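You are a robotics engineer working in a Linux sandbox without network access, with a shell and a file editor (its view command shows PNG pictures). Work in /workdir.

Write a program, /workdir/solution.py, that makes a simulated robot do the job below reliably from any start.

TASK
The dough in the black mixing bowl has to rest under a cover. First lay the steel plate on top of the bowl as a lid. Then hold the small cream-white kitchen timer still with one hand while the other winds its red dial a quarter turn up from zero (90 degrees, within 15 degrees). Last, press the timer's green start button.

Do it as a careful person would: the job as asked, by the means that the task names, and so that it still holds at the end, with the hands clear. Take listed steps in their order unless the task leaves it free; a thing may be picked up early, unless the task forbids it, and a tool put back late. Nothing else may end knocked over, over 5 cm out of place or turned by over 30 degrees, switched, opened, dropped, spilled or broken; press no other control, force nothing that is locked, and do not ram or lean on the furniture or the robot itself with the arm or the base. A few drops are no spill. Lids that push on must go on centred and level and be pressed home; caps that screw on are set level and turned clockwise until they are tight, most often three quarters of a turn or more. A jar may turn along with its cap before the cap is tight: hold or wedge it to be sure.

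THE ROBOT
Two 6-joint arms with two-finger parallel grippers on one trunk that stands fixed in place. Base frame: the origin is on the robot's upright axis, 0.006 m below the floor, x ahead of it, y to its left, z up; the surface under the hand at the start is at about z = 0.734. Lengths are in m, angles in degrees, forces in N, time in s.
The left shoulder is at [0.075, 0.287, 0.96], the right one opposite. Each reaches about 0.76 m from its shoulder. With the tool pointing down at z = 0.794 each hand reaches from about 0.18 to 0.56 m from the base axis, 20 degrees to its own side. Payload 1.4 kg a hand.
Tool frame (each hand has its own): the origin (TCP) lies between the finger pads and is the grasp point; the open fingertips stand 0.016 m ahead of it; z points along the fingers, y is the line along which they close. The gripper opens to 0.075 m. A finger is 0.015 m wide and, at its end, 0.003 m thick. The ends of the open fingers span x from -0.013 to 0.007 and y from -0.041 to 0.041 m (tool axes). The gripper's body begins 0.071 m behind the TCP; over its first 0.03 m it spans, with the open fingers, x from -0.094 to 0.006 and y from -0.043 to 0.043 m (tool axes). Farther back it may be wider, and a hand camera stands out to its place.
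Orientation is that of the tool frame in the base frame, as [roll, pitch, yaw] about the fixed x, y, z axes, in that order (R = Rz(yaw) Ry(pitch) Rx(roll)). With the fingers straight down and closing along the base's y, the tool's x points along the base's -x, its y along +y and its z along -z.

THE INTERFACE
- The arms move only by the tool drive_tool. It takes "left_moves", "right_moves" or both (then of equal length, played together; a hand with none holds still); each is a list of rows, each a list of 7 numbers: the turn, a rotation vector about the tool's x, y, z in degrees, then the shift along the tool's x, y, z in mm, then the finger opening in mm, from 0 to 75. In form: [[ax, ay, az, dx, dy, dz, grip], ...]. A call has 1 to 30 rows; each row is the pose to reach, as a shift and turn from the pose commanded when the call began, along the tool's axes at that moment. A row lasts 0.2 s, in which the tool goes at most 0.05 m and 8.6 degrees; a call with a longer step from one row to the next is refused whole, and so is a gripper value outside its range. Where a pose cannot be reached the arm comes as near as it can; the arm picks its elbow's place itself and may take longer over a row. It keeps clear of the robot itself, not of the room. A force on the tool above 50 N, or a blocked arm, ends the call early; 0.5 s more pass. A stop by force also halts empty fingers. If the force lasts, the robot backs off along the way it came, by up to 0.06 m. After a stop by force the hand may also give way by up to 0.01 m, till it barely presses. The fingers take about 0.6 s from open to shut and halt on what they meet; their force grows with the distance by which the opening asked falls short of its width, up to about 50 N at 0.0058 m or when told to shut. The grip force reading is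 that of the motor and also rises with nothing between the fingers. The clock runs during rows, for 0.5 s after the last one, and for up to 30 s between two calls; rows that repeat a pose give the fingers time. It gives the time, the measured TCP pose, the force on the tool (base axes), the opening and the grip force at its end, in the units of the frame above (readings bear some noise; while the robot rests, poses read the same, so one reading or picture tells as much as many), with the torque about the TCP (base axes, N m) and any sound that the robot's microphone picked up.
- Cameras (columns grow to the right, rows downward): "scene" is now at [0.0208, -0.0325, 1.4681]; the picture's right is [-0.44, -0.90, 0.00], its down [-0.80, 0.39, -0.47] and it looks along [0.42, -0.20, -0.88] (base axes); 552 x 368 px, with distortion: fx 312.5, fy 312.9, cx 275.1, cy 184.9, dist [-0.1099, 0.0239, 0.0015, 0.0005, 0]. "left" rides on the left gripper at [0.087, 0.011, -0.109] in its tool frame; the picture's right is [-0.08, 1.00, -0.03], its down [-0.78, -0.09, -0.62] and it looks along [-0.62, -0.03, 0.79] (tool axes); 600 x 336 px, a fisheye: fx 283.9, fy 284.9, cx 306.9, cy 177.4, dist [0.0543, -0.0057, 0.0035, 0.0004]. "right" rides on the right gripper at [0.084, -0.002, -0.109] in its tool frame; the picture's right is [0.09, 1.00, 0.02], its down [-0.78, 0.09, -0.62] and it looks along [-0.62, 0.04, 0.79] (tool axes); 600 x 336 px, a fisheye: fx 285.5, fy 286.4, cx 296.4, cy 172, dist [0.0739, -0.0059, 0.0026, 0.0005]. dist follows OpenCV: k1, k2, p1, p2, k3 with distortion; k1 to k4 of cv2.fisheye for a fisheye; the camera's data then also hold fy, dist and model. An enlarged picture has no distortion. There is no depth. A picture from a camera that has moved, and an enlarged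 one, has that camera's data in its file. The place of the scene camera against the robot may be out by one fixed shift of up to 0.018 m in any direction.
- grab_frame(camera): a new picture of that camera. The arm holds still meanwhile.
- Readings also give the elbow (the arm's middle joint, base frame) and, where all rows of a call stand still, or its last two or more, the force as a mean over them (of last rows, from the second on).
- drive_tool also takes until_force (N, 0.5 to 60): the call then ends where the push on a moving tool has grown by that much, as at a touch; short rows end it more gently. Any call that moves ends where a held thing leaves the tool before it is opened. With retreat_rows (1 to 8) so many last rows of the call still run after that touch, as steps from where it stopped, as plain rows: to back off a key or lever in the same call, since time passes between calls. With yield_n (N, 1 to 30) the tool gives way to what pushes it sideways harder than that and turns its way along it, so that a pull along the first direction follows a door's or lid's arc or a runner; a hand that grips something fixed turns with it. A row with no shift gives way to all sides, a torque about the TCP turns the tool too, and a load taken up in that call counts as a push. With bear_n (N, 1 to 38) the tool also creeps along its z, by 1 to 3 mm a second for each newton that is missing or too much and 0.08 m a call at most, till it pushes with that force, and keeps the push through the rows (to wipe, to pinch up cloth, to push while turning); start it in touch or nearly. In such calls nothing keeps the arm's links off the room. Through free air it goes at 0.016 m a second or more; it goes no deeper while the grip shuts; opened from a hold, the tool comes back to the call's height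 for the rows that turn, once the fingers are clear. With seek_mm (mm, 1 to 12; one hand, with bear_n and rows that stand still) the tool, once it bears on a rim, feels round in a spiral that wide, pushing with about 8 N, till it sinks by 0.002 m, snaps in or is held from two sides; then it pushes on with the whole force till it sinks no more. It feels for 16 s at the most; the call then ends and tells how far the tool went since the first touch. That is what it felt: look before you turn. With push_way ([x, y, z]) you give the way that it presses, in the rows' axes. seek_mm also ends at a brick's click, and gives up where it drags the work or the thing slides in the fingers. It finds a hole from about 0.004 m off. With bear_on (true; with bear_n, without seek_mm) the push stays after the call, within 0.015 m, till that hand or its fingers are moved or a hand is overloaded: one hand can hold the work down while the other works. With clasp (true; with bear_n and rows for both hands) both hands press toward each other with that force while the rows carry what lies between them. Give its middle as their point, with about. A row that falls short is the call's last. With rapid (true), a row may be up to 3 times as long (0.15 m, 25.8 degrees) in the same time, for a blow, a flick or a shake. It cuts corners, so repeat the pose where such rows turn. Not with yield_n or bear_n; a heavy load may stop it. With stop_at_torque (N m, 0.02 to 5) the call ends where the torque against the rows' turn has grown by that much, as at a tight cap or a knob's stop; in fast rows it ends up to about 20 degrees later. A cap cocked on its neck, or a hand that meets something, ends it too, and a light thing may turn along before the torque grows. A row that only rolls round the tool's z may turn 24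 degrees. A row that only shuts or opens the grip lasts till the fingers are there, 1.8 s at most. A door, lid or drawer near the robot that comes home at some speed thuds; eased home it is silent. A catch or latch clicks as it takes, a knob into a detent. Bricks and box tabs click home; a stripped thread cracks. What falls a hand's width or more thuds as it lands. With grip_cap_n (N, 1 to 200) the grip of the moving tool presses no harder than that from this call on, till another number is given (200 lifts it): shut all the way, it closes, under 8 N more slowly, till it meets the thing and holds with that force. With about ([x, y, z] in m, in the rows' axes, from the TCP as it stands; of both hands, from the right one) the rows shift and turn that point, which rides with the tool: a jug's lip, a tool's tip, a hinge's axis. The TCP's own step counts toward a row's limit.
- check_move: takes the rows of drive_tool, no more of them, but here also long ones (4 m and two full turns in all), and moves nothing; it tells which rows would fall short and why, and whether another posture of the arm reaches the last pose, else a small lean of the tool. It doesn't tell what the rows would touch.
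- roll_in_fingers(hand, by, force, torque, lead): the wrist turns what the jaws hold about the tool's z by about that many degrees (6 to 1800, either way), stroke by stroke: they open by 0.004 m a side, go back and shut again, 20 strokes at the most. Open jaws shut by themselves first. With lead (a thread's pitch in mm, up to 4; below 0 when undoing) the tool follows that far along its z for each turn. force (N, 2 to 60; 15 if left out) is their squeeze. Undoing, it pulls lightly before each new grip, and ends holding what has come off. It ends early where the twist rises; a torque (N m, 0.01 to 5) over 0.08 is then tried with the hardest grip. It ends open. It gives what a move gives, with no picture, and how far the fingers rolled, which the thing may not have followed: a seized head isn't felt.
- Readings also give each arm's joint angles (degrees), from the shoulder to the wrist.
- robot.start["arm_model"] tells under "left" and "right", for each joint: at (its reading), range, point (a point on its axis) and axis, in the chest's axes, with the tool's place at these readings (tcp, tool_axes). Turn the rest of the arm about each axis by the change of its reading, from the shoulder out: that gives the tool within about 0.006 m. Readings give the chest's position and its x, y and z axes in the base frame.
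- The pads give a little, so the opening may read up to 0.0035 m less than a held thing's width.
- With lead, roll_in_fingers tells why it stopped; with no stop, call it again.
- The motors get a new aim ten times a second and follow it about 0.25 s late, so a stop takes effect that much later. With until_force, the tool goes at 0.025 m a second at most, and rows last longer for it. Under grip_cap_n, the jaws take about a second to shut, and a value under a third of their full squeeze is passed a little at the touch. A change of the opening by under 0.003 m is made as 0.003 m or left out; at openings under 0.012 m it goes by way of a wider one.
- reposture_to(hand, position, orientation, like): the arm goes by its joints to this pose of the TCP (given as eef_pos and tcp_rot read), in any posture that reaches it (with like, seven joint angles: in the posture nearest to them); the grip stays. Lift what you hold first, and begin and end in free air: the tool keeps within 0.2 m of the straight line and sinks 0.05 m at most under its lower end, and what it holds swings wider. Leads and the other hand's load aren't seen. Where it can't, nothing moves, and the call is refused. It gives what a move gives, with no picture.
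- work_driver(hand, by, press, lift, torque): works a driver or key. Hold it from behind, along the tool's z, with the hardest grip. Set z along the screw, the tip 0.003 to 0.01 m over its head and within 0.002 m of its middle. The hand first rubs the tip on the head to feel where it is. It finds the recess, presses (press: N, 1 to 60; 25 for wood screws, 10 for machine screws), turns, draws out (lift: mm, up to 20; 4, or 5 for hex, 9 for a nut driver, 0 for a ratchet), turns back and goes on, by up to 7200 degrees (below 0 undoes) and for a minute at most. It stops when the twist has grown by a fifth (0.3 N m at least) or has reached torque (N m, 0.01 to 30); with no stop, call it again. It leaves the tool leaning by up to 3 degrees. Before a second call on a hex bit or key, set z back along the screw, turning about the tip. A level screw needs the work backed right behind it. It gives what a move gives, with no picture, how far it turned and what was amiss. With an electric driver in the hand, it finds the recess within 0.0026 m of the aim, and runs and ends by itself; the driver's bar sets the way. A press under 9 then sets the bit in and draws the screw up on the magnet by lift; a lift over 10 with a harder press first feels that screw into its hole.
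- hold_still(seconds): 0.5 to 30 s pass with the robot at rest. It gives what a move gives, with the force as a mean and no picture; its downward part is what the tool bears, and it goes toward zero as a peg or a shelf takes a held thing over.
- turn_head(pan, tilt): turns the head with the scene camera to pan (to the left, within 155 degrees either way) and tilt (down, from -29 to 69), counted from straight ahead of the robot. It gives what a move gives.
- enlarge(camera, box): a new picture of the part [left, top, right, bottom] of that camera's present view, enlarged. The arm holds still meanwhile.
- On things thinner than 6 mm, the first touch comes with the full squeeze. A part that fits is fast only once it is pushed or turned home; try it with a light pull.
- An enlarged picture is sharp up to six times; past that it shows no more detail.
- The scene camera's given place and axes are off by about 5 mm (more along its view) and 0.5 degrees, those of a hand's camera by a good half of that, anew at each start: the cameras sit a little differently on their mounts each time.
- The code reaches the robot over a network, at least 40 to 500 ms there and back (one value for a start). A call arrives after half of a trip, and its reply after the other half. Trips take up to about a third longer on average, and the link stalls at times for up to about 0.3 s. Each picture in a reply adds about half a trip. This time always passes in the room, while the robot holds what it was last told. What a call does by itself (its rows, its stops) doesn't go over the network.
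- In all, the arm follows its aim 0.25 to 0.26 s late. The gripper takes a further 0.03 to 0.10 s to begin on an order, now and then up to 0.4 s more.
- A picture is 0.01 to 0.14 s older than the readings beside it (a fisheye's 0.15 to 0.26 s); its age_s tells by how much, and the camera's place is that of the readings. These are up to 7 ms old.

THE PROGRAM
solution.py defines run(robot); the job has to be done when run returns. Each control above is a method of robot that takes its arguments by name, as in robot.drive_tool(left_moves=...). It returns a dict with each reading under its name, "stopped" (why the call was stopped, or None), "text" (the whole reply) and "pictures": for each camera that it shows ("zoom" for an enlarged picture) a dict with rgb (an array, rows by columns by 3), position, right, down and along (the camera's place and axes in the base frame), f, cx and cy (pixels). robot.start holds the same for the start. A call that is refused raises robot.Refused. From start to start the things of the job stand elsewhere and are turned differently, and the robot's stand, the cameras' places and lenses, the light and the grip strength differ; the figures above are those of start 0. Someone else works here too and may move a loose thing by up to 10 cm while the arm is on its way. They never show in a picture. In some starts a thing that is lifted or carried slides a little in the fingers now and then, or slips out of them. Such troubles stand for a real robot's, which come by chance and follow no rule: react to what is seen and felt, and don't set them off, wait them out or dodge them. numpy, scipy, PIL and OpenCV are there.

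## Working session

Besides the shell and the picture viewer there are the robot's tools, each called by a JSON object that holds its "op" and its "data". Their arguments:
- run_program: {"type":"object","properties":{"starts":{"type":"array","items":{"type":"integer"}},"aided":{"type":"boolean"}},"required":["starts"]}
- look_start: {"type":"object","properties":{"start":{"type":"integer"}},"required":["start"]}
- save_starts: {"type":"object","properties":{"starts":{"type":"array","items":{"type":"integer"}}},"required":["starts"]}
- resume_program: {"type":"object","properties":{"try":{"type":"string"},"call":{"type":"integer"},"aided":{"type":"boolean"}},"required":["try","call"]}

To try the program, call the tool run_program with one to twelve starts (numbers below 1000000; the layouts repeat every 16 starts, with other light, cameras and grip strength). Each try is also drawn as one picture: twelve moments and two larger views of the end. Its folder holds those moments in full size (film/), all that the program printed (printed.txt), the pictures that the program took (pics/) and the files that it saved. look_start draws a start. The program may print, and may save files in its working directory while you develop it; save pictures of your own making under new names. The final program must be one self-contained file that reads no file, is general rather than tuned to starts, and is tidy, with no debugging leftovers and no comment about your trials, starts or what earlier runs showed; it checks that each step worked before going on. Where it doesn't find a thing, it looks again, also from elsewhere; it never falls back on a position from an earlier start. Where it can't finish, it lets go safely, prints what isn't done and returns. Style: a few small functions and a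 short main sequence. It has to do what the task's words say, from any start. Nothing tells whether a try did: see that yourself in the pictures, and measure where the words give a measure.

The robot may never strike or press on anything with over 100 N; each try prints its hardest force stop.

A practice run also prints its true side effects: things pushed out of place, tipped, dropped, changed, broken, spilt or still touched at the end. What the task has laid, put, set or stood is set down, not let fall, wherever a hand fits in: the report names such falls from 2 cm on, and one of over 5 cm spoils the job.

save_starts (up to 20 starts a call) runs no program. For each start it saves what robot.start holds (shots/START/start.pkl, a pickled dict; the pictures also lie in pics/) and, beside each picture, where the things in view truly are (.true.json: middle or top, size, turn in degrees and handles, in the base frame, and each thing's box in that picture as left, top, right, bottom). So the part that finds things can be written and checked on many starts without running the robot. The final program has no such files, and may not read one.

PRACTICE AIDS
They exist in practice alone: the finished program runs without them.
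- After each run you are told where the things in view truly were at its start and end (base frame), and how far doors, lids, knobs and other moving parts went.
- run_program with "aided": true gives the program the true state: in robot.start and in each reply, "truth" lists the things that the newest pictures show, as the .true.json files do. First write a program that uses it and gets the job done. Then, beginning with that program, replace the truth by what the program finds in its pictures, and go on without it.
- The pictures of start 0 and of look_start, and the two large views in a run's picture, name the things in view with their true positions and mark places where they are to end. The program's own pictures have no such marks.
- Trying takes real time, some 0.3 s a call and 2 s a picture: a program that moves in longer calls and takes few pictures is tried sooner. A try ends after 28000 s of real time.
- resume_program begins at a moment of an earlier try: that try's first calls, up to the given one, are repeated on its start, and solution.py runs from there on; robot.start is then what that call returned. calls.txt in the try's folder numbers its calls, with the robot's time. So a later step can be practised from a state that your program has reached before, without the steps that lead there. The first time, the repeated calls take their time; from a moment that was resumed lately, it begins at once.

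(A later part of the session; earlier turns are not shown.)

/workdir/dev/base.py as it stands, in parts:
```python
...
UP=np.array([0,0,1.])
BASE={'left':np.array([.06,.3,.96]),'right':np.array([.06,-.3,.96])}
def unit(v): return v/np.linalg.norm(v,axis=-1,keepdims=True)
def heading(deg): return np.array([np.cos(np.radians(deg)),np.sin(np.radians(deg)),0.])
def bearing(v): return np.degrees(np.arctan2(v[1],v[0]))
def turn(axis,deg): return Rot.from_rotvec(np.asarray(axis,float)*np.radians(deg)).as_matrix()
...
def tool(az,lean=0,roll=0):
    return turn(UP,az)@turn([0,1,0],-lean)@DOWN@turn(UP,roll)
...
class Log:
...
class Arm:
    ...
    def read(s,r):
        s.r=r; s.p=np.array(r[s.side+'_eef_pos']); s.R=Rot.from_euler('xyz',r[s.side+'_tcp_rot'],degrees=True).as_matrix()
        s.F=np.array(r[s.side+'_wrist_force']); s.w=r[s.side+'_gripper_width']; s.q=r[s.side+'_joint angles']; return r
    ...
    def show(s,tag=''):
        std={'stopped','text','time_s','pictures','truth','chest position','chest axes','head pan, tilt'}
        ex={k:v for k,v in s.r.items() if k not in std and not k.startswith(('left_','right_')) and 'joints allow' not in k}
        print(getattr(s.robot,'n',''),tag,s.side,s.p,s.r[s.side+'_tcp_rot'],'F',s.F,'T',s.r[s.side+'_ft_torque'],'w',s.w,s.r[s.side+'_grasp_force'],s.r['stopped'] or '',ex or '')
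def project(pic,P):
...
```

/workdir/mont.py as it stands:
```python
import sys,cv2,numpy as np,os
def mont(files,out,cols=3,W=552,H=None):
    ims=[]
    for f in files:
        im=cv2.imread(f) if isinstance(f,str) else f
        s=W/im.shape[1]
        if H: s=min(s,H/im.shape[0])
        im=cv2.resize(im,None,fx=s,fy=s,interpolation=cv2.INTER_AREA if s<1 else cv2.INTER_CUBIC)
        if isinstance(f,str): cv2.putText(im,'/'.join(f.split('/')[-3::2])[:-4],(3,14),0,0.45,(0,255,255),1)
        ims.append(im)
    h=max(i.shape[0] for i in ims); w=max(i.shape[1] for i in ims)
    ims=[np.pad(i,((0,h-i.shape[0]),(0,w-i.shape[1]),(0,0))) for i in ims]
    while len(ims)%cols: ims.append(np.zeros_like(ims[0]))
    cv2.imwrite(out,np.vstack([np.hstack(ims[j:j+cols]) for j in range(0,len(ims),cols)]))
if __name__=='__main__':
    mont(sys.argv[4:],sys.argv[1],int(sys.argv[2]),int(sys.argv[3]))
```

{"op": "run_program", "data": {"starts": [0], "aided": true}}

```text
start 0: the program ran to its end; ended at 59 s after 53 calls; force stops 0; side effects: none; picture: runs/005_start0/film.png
truly, at the start (base frame, m): steel plate middle [0.43, -0.235, 0.746], turned -153.0 degrees; mixing bowl middle [0.69, -0.082, 0.783], turned -95.0 degrees; kitchen timer middle [0.546, 0.033, 0.745], turned -10.0 degrees; timer dial middle [0.529, 0.02, 0.765], turned to 0.0 degrees (shut 0.0, open 180.0); timer start button middle [0.566, 0.012, 0.759], slid to -0.0 (shut 0.0, open 0.002); bamboo mat strip middle [0.574, -0.381, 0.738], turned to -0.1 degrees (shut -10.0, open 270.0); bamboo mat strip middle [0.574, -0.381, 0.735], turned to -0.0 degrees (shut -100.0, open 100.0)
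truly, at the end (base frame, m): steel plate middle [0.43, -0.235, 0.746], turned -153.0 degrees; mixing bowl middle [0.69, -0.082, 0.783], turned -95.0 degrees; kitchen timer middle [0.546, 0.033, 0.745], turned -10.0 degrees; timer dial middle [0.529, 0.02, 0.765], turned to 0.0 degrees (shut 0.0, open 180.0); timer start button middle [0.566, 0.012, 0.759], slid to -0.0 (shut 0.0, open 0.002); onion dough middle [0.689, -0.075, 0.767]; bamboo mat strip middle [0.696, 0.001, 0.735], turned to 0.0 degrees (shut -100.0, open 100.0); bamboo mat strip middle [0.699, 0.002, 0.738], turned to -0.2 degrees (shut -10.0, open 270.0); bamboo mat strip middle [0.713, -0.037, 0.735], turned to -0.0 degrees (shut -100.0, open 100.0); bamboo mat strip middle [0.716, -0.036, 0.738], turned to 0.2 degrees (shut -100.0, open 100.0); bamboo mat middle [0.731, -0.077, 0.735], turned -95.0 degrees; bamboo mat strip middle [0.732, -0.072, 0.738], turned to 0.0 degrees (shut -100.0, open 100.0); bamboo mat strip middle [0.749, -0.108, 0.738], turned to 0.0 degrees (shut -100.0, open 100.0); bamboo mat strip middle [0.749, -0.116, 0.735], turned to 0.0 degrees (shut -100.0, open 100.0); bamboo mat strip middle [0.766, -0.145, 0.738], turned to -0.0 degrees (shut -100.0, open 100.0); bamboo mat strip middle [0.767, -0.154, 0.735], turned to -0.0 degrees (shut -100.0, open 100.0)
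truly, parts that move: timer dial turns from 0 (shut) to 180 (open) degrees: 0 at the start, 0 to 0 on the way, 0 at the end; timer start button slides from 0 (shut) to 2 (open) mm: -0 at the start, -0 to -0 on the way, -0 at the end; bamboo mat strip turns from -10 (shut) to 270 (open) degrees: -0.1 at the start, -0.1 to -0.1 on the way, -0.1 at the end; bamboo mat strip turns from -100 (shut) to 100 (open) degrees: -0 at the start, -0 to -0 on the way, -0 at the end; bamboo mat strip turns from -100 (shut) to 100 (open) degrees: 0 at the start, 0 to 0 on the way, 0 at the end; bamboo mat strip turns from -10 (shut) to 270 (open) degrees: -0.2 at the start, -0.2 to -0.2 on the way, -0.2 at the end; bamboo mat strip turns from -100 (shut) to 100 (open) degrees: -0 at the start, -0 to -0 on the way, -0 at the end; bamboo mat strip turns from -100 (shut) to 100 (open) degrees: 0.2 at the start, 0.2 to 0.2 on the way, 0.2 at the end

41 up 35 right [ 0.4204 -0.0391  0.7522] [-179.7, -0.1, -149.8] F [4.7 3.7 1.2] T [0.01, -0.03, 0.02] w 0.0 33.7  
42 up 40 right [ 0.4187 -0.0404  0.7534] [-179.7, -0.6, -149.8] F [ 1.8  1.5 -1.1] T [0.01, -0.02, -0.04] w 0.0 33.6  
43  right [ 0.4179 -0.0421  0.7849] [-179.7, -1.0, -149.9] F [ 9.   7.9 -3. ] T [-0.02, 0.04, 0.02] w 0.0 33.7  
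44 until 3 right [ 0.4181 -0.0415  0.7844] [-179.9, -0.9, -149.9] F [ 2.8  2.6 -0.5] T [-0.06, 0.02, -0.03] w 0.0 33.6 stopped in row 2 (right hand): the force on the tool changed by as much as was asked; the commanded pose now lies on the row's line, as far along as the tool got {'stopped in row 2 (right hand)': "the force on the tool changed by as much as was asked; the commanded pose now lies on the row's line, as far along as the tool got"}
45 up 30 right [ 0.4148 -0.0439  0.8058] [-179.8, -1.6, -149.9] F [ 1.4  0.5 -1.4] T [0.06, 0.0, 0.03] w 0.0 33.4  
46 until 6 right [ 0.4162 -0.0425  0.8066] [-179.8, -1.2, -149.9] F [ 1.7  0.5 -0.3] T [0.01, 0.01, 0.02] w 0.0 33.5 stopped in row 2 (right hand): the force on the tool changed by as much as was asked; the commanded pose now lies on the row's line, as far along as the tool got {'stopped in row 2 (right hand)': "the force on the tool changed by as much as was asked; the commanded pose now lies on the row's line, as far along as the tool got"}
47 up 30 right [ 0.4118 -0.0458  0.8253] [-179.7, -2.9, -149.8] F [ 0.4  0.3 -2.8] T [0.0, -0.05, 0.02] w 0.0 33.5  
48 until 10 right [ 0.4206 -0.0388  0.77  ] [-179.8, -1.9, -149.9] F [ 1.9  1.3 -0.7] T [0.05, -0.03, 0.0] w 0.0 33.1 stopped in row 19 (right hand): the force on the tool changed by as much as was asked; the commanded pose now lies on the row's line, as far along as the tool got {'stopped in row 19 (right hand)': "the force on the tool changed by as much as was asked; the commanded pose now lies on the row's line, as far along as the tool got"}
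49 up 30 right [ 0.4183 -0.0413  0.7927] [-179.7, -2.8, -149.9] F [ 0.8 -0.4 -2.8] T [0.02, -0.04, 0.01] w 0.0 33.7  
50  right [ 0.4231 -0.0374  0.7656] [180.0, 0.7, -149.9] F [ 6.6  4.8 -0.9] T [-0.01, 0.04, 0.01] w 0.0 33.9  
51 bear right [ 0.4271 -0.0345  0.7507] [179.9, 2.1, -149.9] F [-3.5 -2.2  6.7] T [-0.02, 0.01, 0.0] w 0.0 33.3  
52 still right [ 0.4271 -0.0343  0.75  ] [179.9, 1.9, -149.9] F [-4.9 -4.  10.5] T [-0.01, 0.06, -0.01] w 0.0 33.4  
53 up 30 right [ 0.4273 -0.0349  0.7524] [179.9, 1.8, -150.0] F [3.9 2.4 0.6] T [-0.05, 0.03, 0.02] w 0.0 33.5
```

```bash
cd /workdir && cut -c1-200 runs/005_start0/printed.txt | head -42; python3 -c "
from mont import *
import glob
mont(sorted(glob.glob('runs/005_start0/pics/*.png'))[3:],'pics/a.png',3,600,400)"
```

```text
1 park left [0.2193 0.5182 0.9991] [179.8, 0.3, -130.2] F [-3.8 -5.1 -4. ] T [0.06, -0.04, 0.05] w 0.0749 0.1  
(array([ 38.50673064,  13.56945626, 121.54944149, -34.9185305 ,
        11.31633573,  -2.02215239]), np.float64(0.30435096478804813))
4  right [0.4487 0.0458 0.9981] [177.5, 79.4, -133.0] F [-5.4 -4.5  0.6] T [-0.06, 0.1, -0.02] w 0.0749 0.1  
[38.3, 13.0, 0.0, 122.2, -34.3, 78.9, -1.6]
(array([ 43.25223468,  13.80051092, 124.73580541, -38.46798589,
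         6.6447859 , -46.17701909]), np.float64(0.29264710984995823))
6  right [0.4525 0.0531 1.0082] [-102.5, 44.1, -48.4] F [ 1.1 -0.4  4.3] T [-0.04, 0.15, 0.06] w 0.0 33.6  
[43.2, 13.8, 0.0, 123.8, -38.6, 82.9, -46.3]
(array([ 33.7821257 ,  16.12082088, 121.53833746, -37.2536115 ,
        15.9648519 ,  42.10854988]), np.float64(0.3043913466598131))
8  right [0.4484 0.0524 0.9996] [103.9, 44.9, 149.9] F [0.2 0.9 1.9] T [-0.05, -0.02, -0.02] w 0.0 32.8  
[34.3, 16.1, 0.0, 121.8, -37.7, 74.6, 41.5]
(array([ 31.68946741,  21.06322699, 125.5139733 , -46.05549253,
        18.02271872,  96.7111688 ]), np.float64(0.2897542567268318))
10  right [0.4502 0.0499 0.9985] [100.4, -9.9, 138.2] F [-0.8  1.   3.2] T [-0.1, 0.0, 0.01] w 0.0 33.3  
[31.6, 21.2, 0.0, 125.5, -45.8, 71.9, 96.7]
12  right [ 0.4203 -0.0418  0.8996] [179.2, -0.1, -150.6] F [-11.7  -8.8  -3. ] T [0.02, 0.05, -0.07] w 0.0 33.5  
13  right [ 0.4205 -0.0407  0.7816] [-179.8, 0.3, -149.9] F [-1.6 -1.4  1.8] T [0.04, 0.06, -0.03] w 0.0 33.7  
14  right [ 0.418  -0.0413  0.774 ] [-179.7, -0.4, -149.8] F [-6.2 -4.1  1. ] T [0.03, 0.01, -0.04] w 0.0 32.8  
16 down 3 right [ 0.4191 -0.0402  0.7727] [-179.7, -0.1, -149.8] F [-0.6 -0.7  1.9] T [0.04, 0.07, -0.02] w 0.0 33.5  
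17 down 6 right [ 0.4181 -0.0412  0.768 ] [-179.7, -0.6, -149.8] F [-2.6 -2.6  1.4] T [-0.02, 0.03, -0.03] w 0.0 33.3  
18 down 9 right [ 0.4201 -0.0396  0.7671] [-179.8, 0.0, -149.8] F [-0.9 -0.5  2.4] T [0.02, 0.04, -0.01] w 0.0 32.9  
19 down 12 right [ 0.4192 -0.0402  0.7639] [-179.7, -0.3, -149.8] F [-4.1 -2.   2.1] T [0.02, 0.09, 0.0] w 0.0 33.4  
20 down 15 right [ 0.4199 -0.04    0.761 ] [-179.7, -0.1, -149.8] F [-6.2 -4.3  1.4] T [0.02, 0.05, -0.06] w 0.0 33.2  
21 down 18 right [ 0.4206 -0.0392  0.7582] [-179.8, 0.0, -149.8] F [2.4 0.7 2.4] T [-0.02, 0.08, 0.0] w 0.0 33.5  
22 down 21 right [ 0.4199 -0.0394  0.7543] [-179.7, -0.1, -149.8] F [5.2 3.3 0.4] T [0.01, 0.04, -0.03] w 0.0 33.0  
23 down 24 right [ 0.4204 -0.0389  0.753 ] [-179.8, 0.1, -149.8] F [ 0.  -1.3  1.6] T [-0.01, 0.05, -0.07] w 0.0 33.4  
24 down 27 right [ 0.4205 -0.0389  0.7516] [-179.8, 0.1, -149.8] F [ 0.6 -0.1  3.1] T [0.03, 0.05, -0.06] w 0.0 33.0  
25 down 30 right [ 0.4206 -0.0388  0.7514] [-179.8, 0.2, -149.8] F [-1.3 -1.1  3.8] T [0.03, 0.0, -0.05] w 0.0 32.5  
26 down 33 right [ 0.4206 -0.0388  0.7512] [-179.8, 0.2, -149.8] F [-2.2 -1.5  4.4] T [0.02, -0.01, 0.01] w 0.0 33.5  
27 down 36 right [ 0.4207 -0.0388  0.751 ] [-179.8, 0.2, -149.8] F [-1.8 -1.5  6.3] T [0.03, 0.03, 0.02] w 0.0 33.2  
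28 down 39 right [ 0.4207 -0.0388  0.7509] [-179.8, 0.2, -149.8] F [-2.6 -2.5  6.9] T [0.02, 0.02, 0.0] w 0.0 33.2  
29 down 42 right [ 0.4206 -0.0388  0.7506] [-179.8, 0.2, -149.8] F [-3.5 -2.7  8.3] T [0.04, 0.01, -0.04] w 0.0 33.2  
30 down 45 right [ 0.4205 -0.0388  0.7503] [-179.8, 0.1, -149.8] F [-8.  -5.1 10.4] T [0.01, 0.0, -0.02] w 0.0 33.5  
31 down 48 right [ 0.4205 -0.0388  0.7502] [-179.8, 0.1, -149.8] F [-5.  -3.4  9.8] T [0.02, 0.05, -0.05] w 0.0 32.8  
32 down 51 right [ 0.4207 -0.039   0.7499] [-179.7, 0.0, -149.8] F [-6.8 -5.1 10.5] T [0.02, 0.01, -0.02] w 0.0 33.1  
33 down 54 right [ 0.4205 -0.0388  0.7499] [-179.7, 0.1, -149.8] F [-5.2 -4.2 11.7] T [-0.03, -0.04, -0.03] w 0.0 33.5  
35 up 5 right [ 0.421  -0.0392  0.7503] [-179.7, 0.0, -149.9] F [-0.6  0.6  9.6] T [-0.05, 0.06, -0.05] w 0.0 33.3  
36 up 10 right [ 0.4207 -0.0387  0.7506] [-179.7, 0.0, -149.8] F [-0.5 -0.9  8.8] T [-0.01, 0.06, -0.04] w 0.0 33.7  
37 up 15 right [ 0.4207 -0.0387  0.751 ] [-179.7, 0.0, -149.8] F [-0.2 -1.1  7.9] T [0.02, 0.0, 0.01] w 0.0 33.5  
38 up 20 right [ 0.4208 -0.0388  0.7513] [-179.7, 0.0, -149.8] F [0.8 1.1 5.5] T [-0.03, 0.02, 0.01] w 0.0 33.4  
```

View /workdir/pics/a.png

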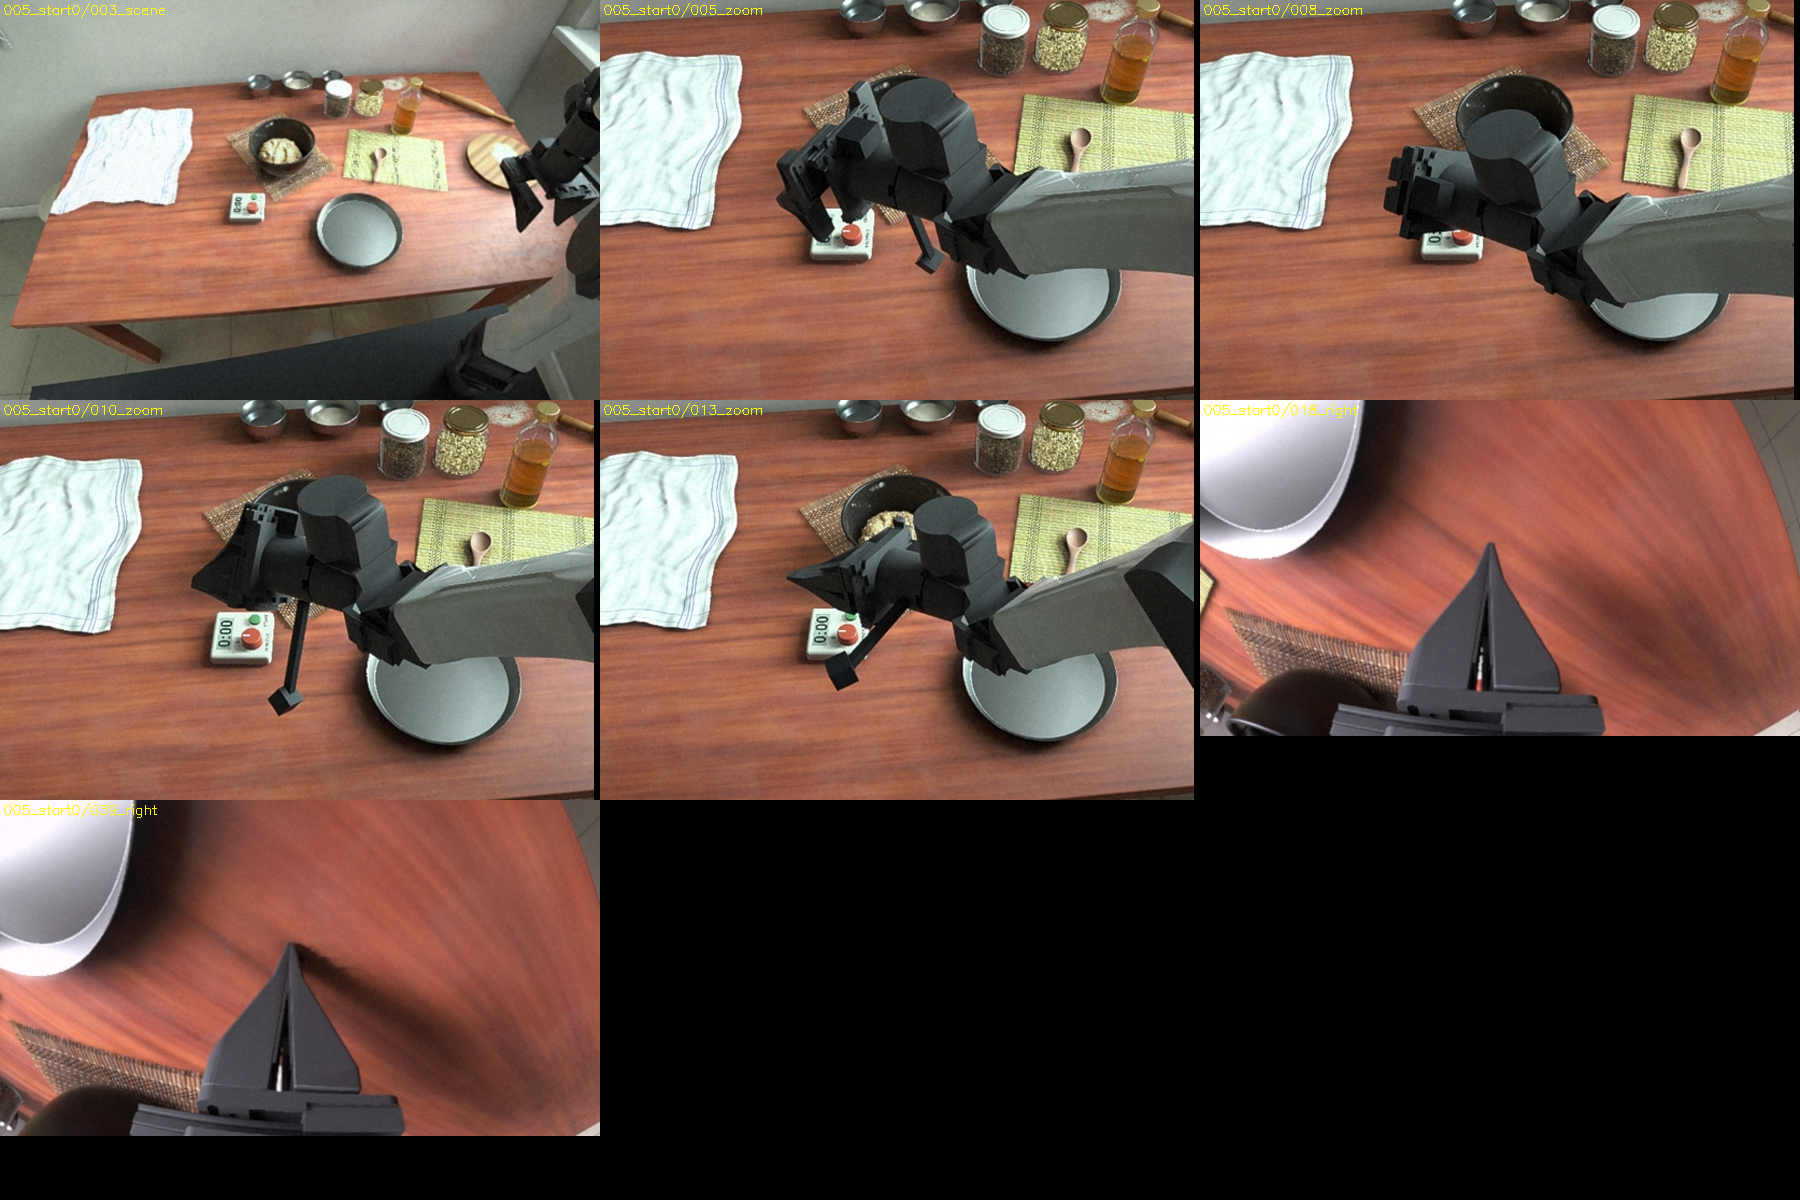

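```bash
cd /workdir
cat >> dev/base.py <<'EOF'

class Arm2(Arm):
    def __init__(s,robot,side):
        super().__init__(robot,side); s.cp,s.cR=s.p.copy(),s.R.copy()
    def jump(s,p,R):
        s.read(s.robot.reposture_to(hand=s.side,position=[*map(float,p)],orientation=Rot.from_matrix(R).as_euler('xyz',degrees=True).tolist()))
        s.cp,s.cR=np.array(p,float),R
    def go(s,p=None,R=None,grip=None,v=35,w=7,hold=0,n=1,**kw):
        p=s.cp if p is None else np.asarray(p,float); R=s.cR if R is None else R
        g0=s.grip
        if grip is not None: s.grip=grip
        d=s.cR.T@(p-s.cp)*1000; a=Rot.from_matrix(s.cR.T@R).as_rotvec(degrees=True)
        n=int(min(30-hold,max(n,np.ceil(max(np.linalg.norm(d)/v,np.linalg.norm(a)/w)))))
        rows=[[*map(float,a*k/n),*map(float,d*k/n),float(g0+(s.grip-g0)*k/n)] for k in range(1,n+1)]
        s.cp,s.cR=p,R
        return s.read(s.robot.drive_tool(**{s.side+'_moves':rows+rows[-1:]*hold},**kw))
    def settle(s,p,R,k=2):
        for i in range(k): s.go(s.cp+p-s.p,R@s.R.T@s.cR)
def zoom(robot,cam,pic,P,size):
    c=project(pic,P); h=pic['f']*size/np.linalg.norm(P-pic['position']); H,W=pic['rgb'].shape[:2]
    return robot.enlarge(camera=cam,box=[int(max(0,c[0]-h)),int(max(0,c[1]-h)),int(min(W,c[0]+h)),int(min(H,c[1]+h))])
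def truth(r,name):
    for t in r.get('truth',[]):
        if t['name']==name: return t
EOF
cat > solution.py <<'EOF'
import sys; sys.path.insert(0,'/workdir/dev')
from base import *
def run(robot):
    robot=Log(robot)
    L,A=Arm2(robot,'left'),Arm2(robot,'right')
    L.jump([.06,.52,1.0],tool(90)); L.show('park')
    A.jump([.06,-.52,1.0],tool(-90)); A.show('park')
    robot.turn_head(pan=-10,tilt=52)
    r=robot.grab_frame(camera='scene'); sc=r['pictures']['scene']
    pl,bo=truth(r,'steel plate'),truth(r,'mixing bowl')
    def see():
        r=robot.grab_frame(camera='right'); t=truth(r,'steel plate'); print(t)
        zoom(robot,'scene',sc,np.array(t['centre']),.17); return t
    c=np.array(pl['centre']); z0,z1=pl['foot_top_z']; rad=np.mean(pl['size'][:2])/2
    az=bearing(c-BASE['right'])
    R=tool(az,30,90)
    tip=c-heading(az)*(rad-.009); tip[2]=z0+.005
    p=tip-R[:,2]*.016
    A.jump(p-R[:,2]*.06+[0,0,.04],R); A.show(); print(A.q)
    A.go(p-R[:,2]*.04,grip=30); A.settle(p-R[:,2]*.04,R); A.show()
    see()
    A.go(p+[0,0,.004],v=10); A.show()
    A.go(grip=12); A.show()
    A.go(A.cp-[0,0,.014],v=5); A.show('touch')
    see()
    A.go(A.cp+[0,0,.007],grip=0,hold=4); A.show('shut')
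    see()
    A.go(A.cp+[0,0,.06],v=10); A.show('lift')
    t=see()
    b=np.array(bo['centre']); az2=bearing(b-BASE['right'])
    T=turn(UP,az2-az)
    A.go(A.cp+[0,0,.09],v=10); A.show('lift')
    t=see(); 
    lean=turn(np.cross(UP,heading(az)),-t['tilt'])
    A.go(R=lean@A.cR); A.show('level'); t=see()
    goal=np.array([*b[:2],bo['foot_top_z'][1]+.011+.03])
    A.go(goal+T@(A.cp-t['centre']),T@A.cR,v=15); A.show('over'); t=see()
    A.go(A.cp+goal-t['centre']-[0,0,.02]); A.show('over'); t=see()
    for i in range(5):
        A.go(A.cp-[0,0,.006]); A.show('down')
    see()
    A.go(grip=16,n=6); A.show('open'); see()
    A.go(A.cp-A.cR[:,2]*.07,v=10); A.show('out'); see()
    A.jump([.06,-.52,1.0],tool(-90)); A.show('park')
    print(truth(zoom(robot,'scene',sc,goal,.14),'steel plate'))
EOF
```

```text
(no output)
```

{"op": "run_program", "data": {"starts": [0], "aided": true}}

```text
start 0: the program ran to its end; ended at 38 s after 48 calls; force stops 0; side effects: none; picture: runs/006_start0/film.png
truly, at the start (base frame, m): steel plate middle [0.43, -0.235, 0.746], turned -153.0 degrees; mixing bowl middle [0.69, -0.082, 0.783], turned -95.0 degrees; kitchen timer middle [0.546, 0.033, 0.745], turned -10.0 degrees; timer dial middle [0.529, 0.02, 0.765], turned to 0.0 degrees (shut 0.0, open 180.0); timer start button middle [0.566, 0.012, 0.759], slid to -0.0 (shut 0.0, open 0.002); bamboo mat strip middle [0.574, -0.381, 0.738], turned to -0.1 degrees (shut -10.0, open 270.0); bamboo mat strip middle [0.574, -0.381, 0.735], turned to -0.0 degrees (shut -100.0, open 100.0)
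truly, at the end (base frame, m): steel plate middle [0.697, -0.076, 0.838], turned -152.0 degrees; mixing bowl middle [0.69, -0.082, 0.783], turned -95.0 degrees; kitchen timer middle [0.546, 0.033, 0.745], turned -10.0 degrees; timer dial middle [0.529, 0.02, 0.765], turned to 0.0 degrees (shut 0.0, open 180.0); timer start button middle [0.566, 0.012, 0.759], slid to -0.0 (shut 0.0, open 0.002)
truly, parts that move: timer dial turns from 0 (shut) to 180 (open) degrees: 0 at the start, 0 to 0 on the way, 0 at the end; timer start button slides from 0 (shut) to 2 (open) mm: -0 at the start, -0 to -0 on the way, -0 at the end; bamboo mat strip turns from -10 (shut) to 270 (open) degrees: -0.1 at the start, -0.1 to -0.1 on the way, -0.1 at the end; bamboo mat strip turns from -100 (shut) to 100 (open) degrees: -0 at the start, -0 to -0 on the way, -0 at the end; bamboo mat strip turns from -100 (shut) to 100 (open) degrees: 0.2 at the start, 0.2 to 0.2 on the way, 0.2 at the end; bamboo mat strip turns from -100 (shut) to 100 (open) degrees: -0.1 at the start, -0.1 to -0.1 on the way, -0.1 at the end; bamboo mat strip turns from -100 (shut) to 100 (open) degrees: -0 at the start, -0 to -0 on the way, -0 at the end; bamboo mat strip turns from -100 (shut) to 100 (open) degrees: 0 at the start, 0 to 0 on the way, 0 at the end
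9.6] F [ 2.6  0.7 -4.5] T [0.03, 0.08, -0.08] w 0.0026 50.2  
{'name': 'steel plate', 'centre': [0.414, -0.251, 0.867], 'size': [0.211, 0.208, 0.022], 'yaw': -161.0, 'tilt': 5, 'foot_top_z': [0.847, 0.887]}
25 level right [ 0.3172 -0.2532  0.8905] [149.0, -0.1, 99.8] F [5.5 0.  0.3] T [-0.02, 0.28, 0.03] w 0.0026 50.0  
{'name': 'steel plate', 'centre': [0.417, -0.248, 0.877], 'size': [0.211, 0.208, 0.022], 'yaw': -161.0, 'tilt': 1, 'foot_top_z': [0.864, 0.89]}
28 over right [ 0.5915 -0.1069  0.8782] [148.3, 0.4, 108.8] F [-10.1  -2.8  -1.6] T [-0.01, 0.07, 0.05] w 0.0026 49.9  
{'name': 'steel plate', 'centre': [0.691, -0.091, 0.864], 'size': [0.211, 0.208, 0.022], 'yaw': -152.0, 'tilt': 2, 'foot_top_z': [0.85, 0.879]}
31 over right [ 0.5917 -0.0982  0.8651] [148.5, 0.4, 109.0] F [-4.9 -1.6 -1.2] T [-0.12, 0.15, 0.0] w 0.0026 49.8  
{'name': 'steel plate', 'centre': [0.69, -0.081, 0.851], 'size': [0.211, 0.208, 0.022], 'yaw': -152.0, 'tilt': 2, 'foot_top_z': [0.836, 0.865]}
34 down right [ 0.5917 -0.0971  0.8591] [148.7, 0.4, 109.1] F [-6.7 -2.3 -0.2] T [-0.06, 0.25, 0.07] w 0.0026 50.0  
35 down right [ 0.5927 -0.0973  0.8557] [148.4, 0.4, 109.0] F [0.1 0.  0.7] T [-0.09, 0.22, 0.02] w 0.0026 49.9  
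36 down right [ 0.5944 -0.0963  0.8539] [147.8, 0.4, 109.1] F [-0.8 -0.4  1.3] T [-0.01, 0.15, 0.07] w 0.0026 49.8  
37 down right [ 0.5969 -0.0947  0.8529] [146.9, 0.2, 109.1] F [ 2.9 -0.4  2. ] T [-0.05, 0.24, 0.01] w 0.0026 50.0  
38 down right [ 0.598  -0.0935  0.8517] [146.3, -0.1, 109.2] F [-4.8 -1.9  1.7] T [-0.07, 0.23, 0.03] w 0.0026 50.0  
{'name': 'steel plate', 'centre': [0.697, -0.077, 0.842], 'size': [0.211, 0.208, 0.022], 'yaw': -152.0, 'tilt': 3, 'foot_top_z': [0.824, 0.86]}
41 open right [ 0.6022 -0.0925  0.8529] [145.0, -0.1, 109.2] F [-5.6 -1.6  1.2] T [0.0, -0.02, -0.01] w 0.0168 0.1  
{'name': 'steel plate', 'centre': [0.698, -0.076, 0.838], 'size': [0.211, 0.208, 0.022], 'yaw': -152.0, 'tilt': 0, 'foot_top_z': [0.827, 0.849]}
44 out right [ 0.5664 -0.1042  0.8991] [145.4, 0.0, 109.0] F [ 6.1  1.9 -0.8] T [0.01, -0.04, 0.01] w 0.0168 0.0  
{'name': 'steel plate', 'centre': [0.697, -0.076, 0.838], 'size': [0.211, 0.208, 0.022], 'yaw': -152.0, 'tilt': 0, 'foot_top_z': [0.827, 0.849]}
47 park right [ 0.0598 -0.5233  0.9996] [180.0, 0.3, 89.8] F [ 0.7 -3.4 -0.1] T [-0.02, 0.02, -0.06] w 0.0168 0.1  
{'name': 'steel plate', 'centre': [0.697, -0.076, 0.838], 'size': [0.211, 0.208, 0.022], 'yaw': -152.0, 'tilt': 0, 'foot_top_z': [0.827, 0.849]}
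```

```bash
cd /workdir && cut -c1-200 runs/006_start0/printed.txt | head -15; python3 -c "
from mont import *
import glob
f=sorted(glob.glob('runs/006_start0/pics/*.png'))[3:]
mont([f[i] for i in (0,1,2,5,6,8,13,14,-1)],'pics/a.png',3,520,340)"
```

```text
1 park left [0.0596 0.5222 0.9994] [179.5, 0.2, -89.8] F [0.1 2.2 0.3] T [0.04, 0.06, 0.04] w 0.0749 0.1  
2 park right [ 0.0591 -0.5232  0.9991] [-179.7, 0.4, 90.5] F [ 1.7 -4.   2.3] T [-0.06, 0.03, -0.02] w 0.0749 0.1  
5  right [ 0.3005 -0.2596  0.8461] [150.0, 0.4, 99.9] F [ 0.5 -2.3  2.7] T [0.01, 0.09, 0.04] w 0.0749 0.1  
[-5.6, -19.9, 0.0, 161.1, 9.6, 82.7, 76.4]
8  right [ 0.3082 -0.2567  0.7873] [149.9, 0.0, 99.9] F [-0.3 -0.8  2.3] T [-0.04, 0.11, -0.03] w 0.03 0.1  
{'name': 'steel plate', 'centre': [0.43, -0.235, 0.746], 'size': [0.211, 0.208, 0.022], 'yaw': -153.0, 'tilt': 0, 'foot_top_z': [0.734, 0.757]}
11  right [ 0.3218 -0.254   0.761 ] [150.4, -0.3, 100.1] F [-10.7  -4.3  22.2] T [-0.3, 0.52, 0.0] w 0.0302 0.5  
12  right [ 0.3251 -0.2527  0.7576] [150.7, -0.1, 100.3] F [-3.4 -2.1  4.7] T [-0.11, 0.1, 0.03] w 0.012 0.0  
13 touch right [ 0.323  -0.2534  0.7537] [149.9, -1.2, 100.0] F [-18.  -10.4  38.8] T [-0.42, 0.6, -0.07] w 0.0122 0.4  
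{'name': 'steel plate', 'centre': [0.428, -0.236, 0.746], 'size': [0.211, 0.208, 0.022], 'yaw': -153.0, 'tilt': 0, 'foot_top_z': [0.734, 0.757]}
16 shut right [ 0.3379 -0.2509  0.7565] [147.6, -0.5, 100.2] F [-1.5 -1.6  0.3] T [-0.01, 0.07, 0.06] w 0.0026 50.3  
{'name': 'steel plate', 'centre': [0.441, -0.246, 0.749], 'size': [0.211, 0.208, 0.022], 'yaw': -161.0, 'tilt': 2, 'foot_top_z': [0.733, 0.764]}
19 lift right [ 0.3135 -0.2539  0.7991] [153.7, -0.3, 99.7] F [ 1.7  0.3 -6.1] T [-0.01, 0.06, -0.04] w 0.0026 49.2  
{'name': 'steel plate', 'centre': [0.413, -0.25, 0.779], 'size': [0.211, 0.208, 0.022], 'yaw': -161.0, 'tilt': 5, 'foot_top_z': [0.759, 0.799]}
22 lift right [ 0.315  -0.2544  0.8874] [153.8, -0.3, 99.6] F [ 2.6  0.7 -4.5] T [0.03, 0.08, -0.08] w 0.0026 50.2  
```

View /workdir/pics/a.png

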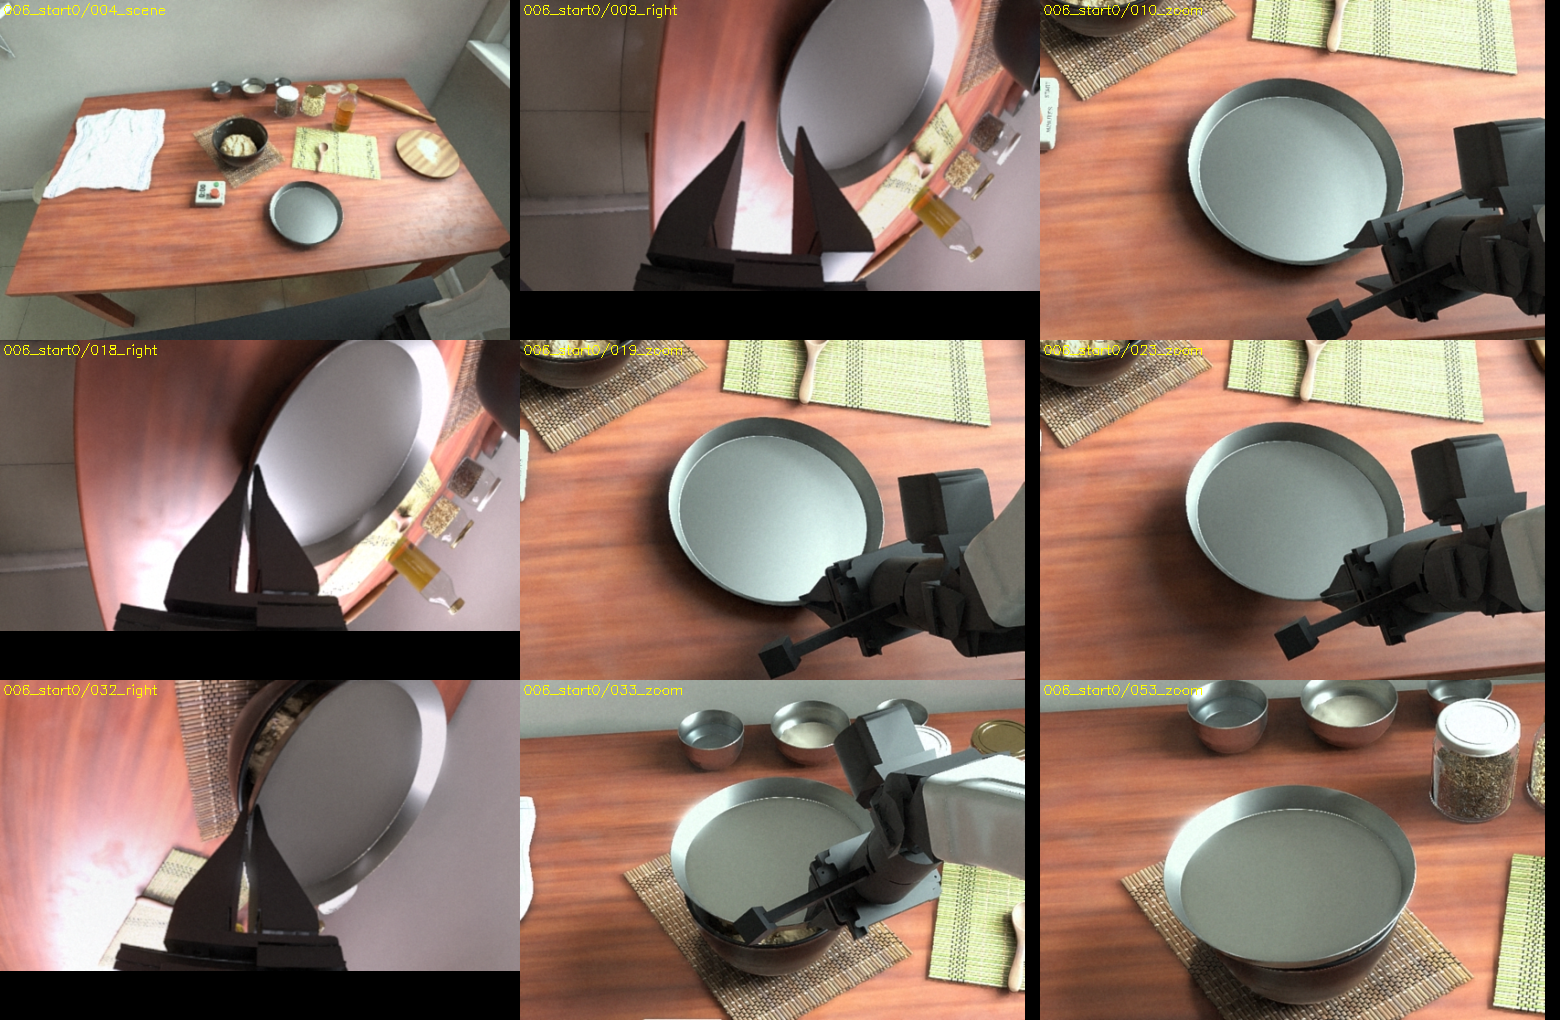

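```bash
cd /workdir && cat > solution.py <<'EOF'
import sys; sys.path.insert(0,'/workdir/dev')
from base import *
def run(robot):
    robot=Log(robot)
    arms={s:Arm2(robot,s) for s in BASE}
    def park(A):
        k=np.sign(BASE[A.side][1]); A.jump([.06,k*.52,1.02],tool(k*90))
    for A in arms.values():
        if A.p[2]<1.0: A.go([*A.p[:2],1.0])
        park(A)
    r=robot.grab_frame(camera='scene')
    pl,bo,ti,di=[truth(r,n) for n in('steel plate','mixing bowl','kitchen timer','timer dial')]
    m=np.mean([t['centre'] for t in (pl,bo,ti)],0)-r['pictures']['scene']['position']
    robot.turn_head(pan=bearing(m),tilt=np.degrees(np.arctan2(-m[2],np.hypot(*m[:2]))))
    sc=robot.grab_frame(camera='scene')['pictures']['scene']
    for t,s in((pl,.14),(bo,.13),(ti,.075)): zoom(robot,'scene',sc,np.array(t['centre']),s)
    c=np.array(pl['centre']); z0,z1=pl['foot_top_z']; rad=np.mean(pl['size'][:2])/2
    side=min(BASE,key=lambda s:np.linalg.norm(bo['centre']-BASE[s])); A=arms[side]; k=np.sign(BASE[side][1])
    az=bearing(c-BASE[side]); R=tool(az,30,-k*90)
    tip=c-heading(az)*(rad-.009); tip[2]=z0+.005
    p=tip-R[:,2]*.016
    A.jump([*p[:2],.96],R); robot.grab_frame(camera=side)
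    A.go(p-R[:,2]*.06,grip=36); robot.grab_frame(camera=side)
    A.go([*p[:2],.96],grip=75); park(A)
    d=np.array(di['centre'])
    side=min(BASE,key=lambda s:np.linalg.norm(d-BASE[s])); A=arms[side]
    R=tool(bearing(d-BASE[side]),0,60*np.sign(d[1]-.15))
    A.jump(d+[0,0,.1]-unit((d-BASE[side])*[1,1,0])*.03,R); robot.grab_frame(camera=side)
    A.go(d+[0,0,.045],grip=50); pic=robot.grab_frame(camera=side)['pictures'][side]
    zoom(robot,side,pic,np.array(ti['centre']),.075)
EOF
```

```text
(no output)
```

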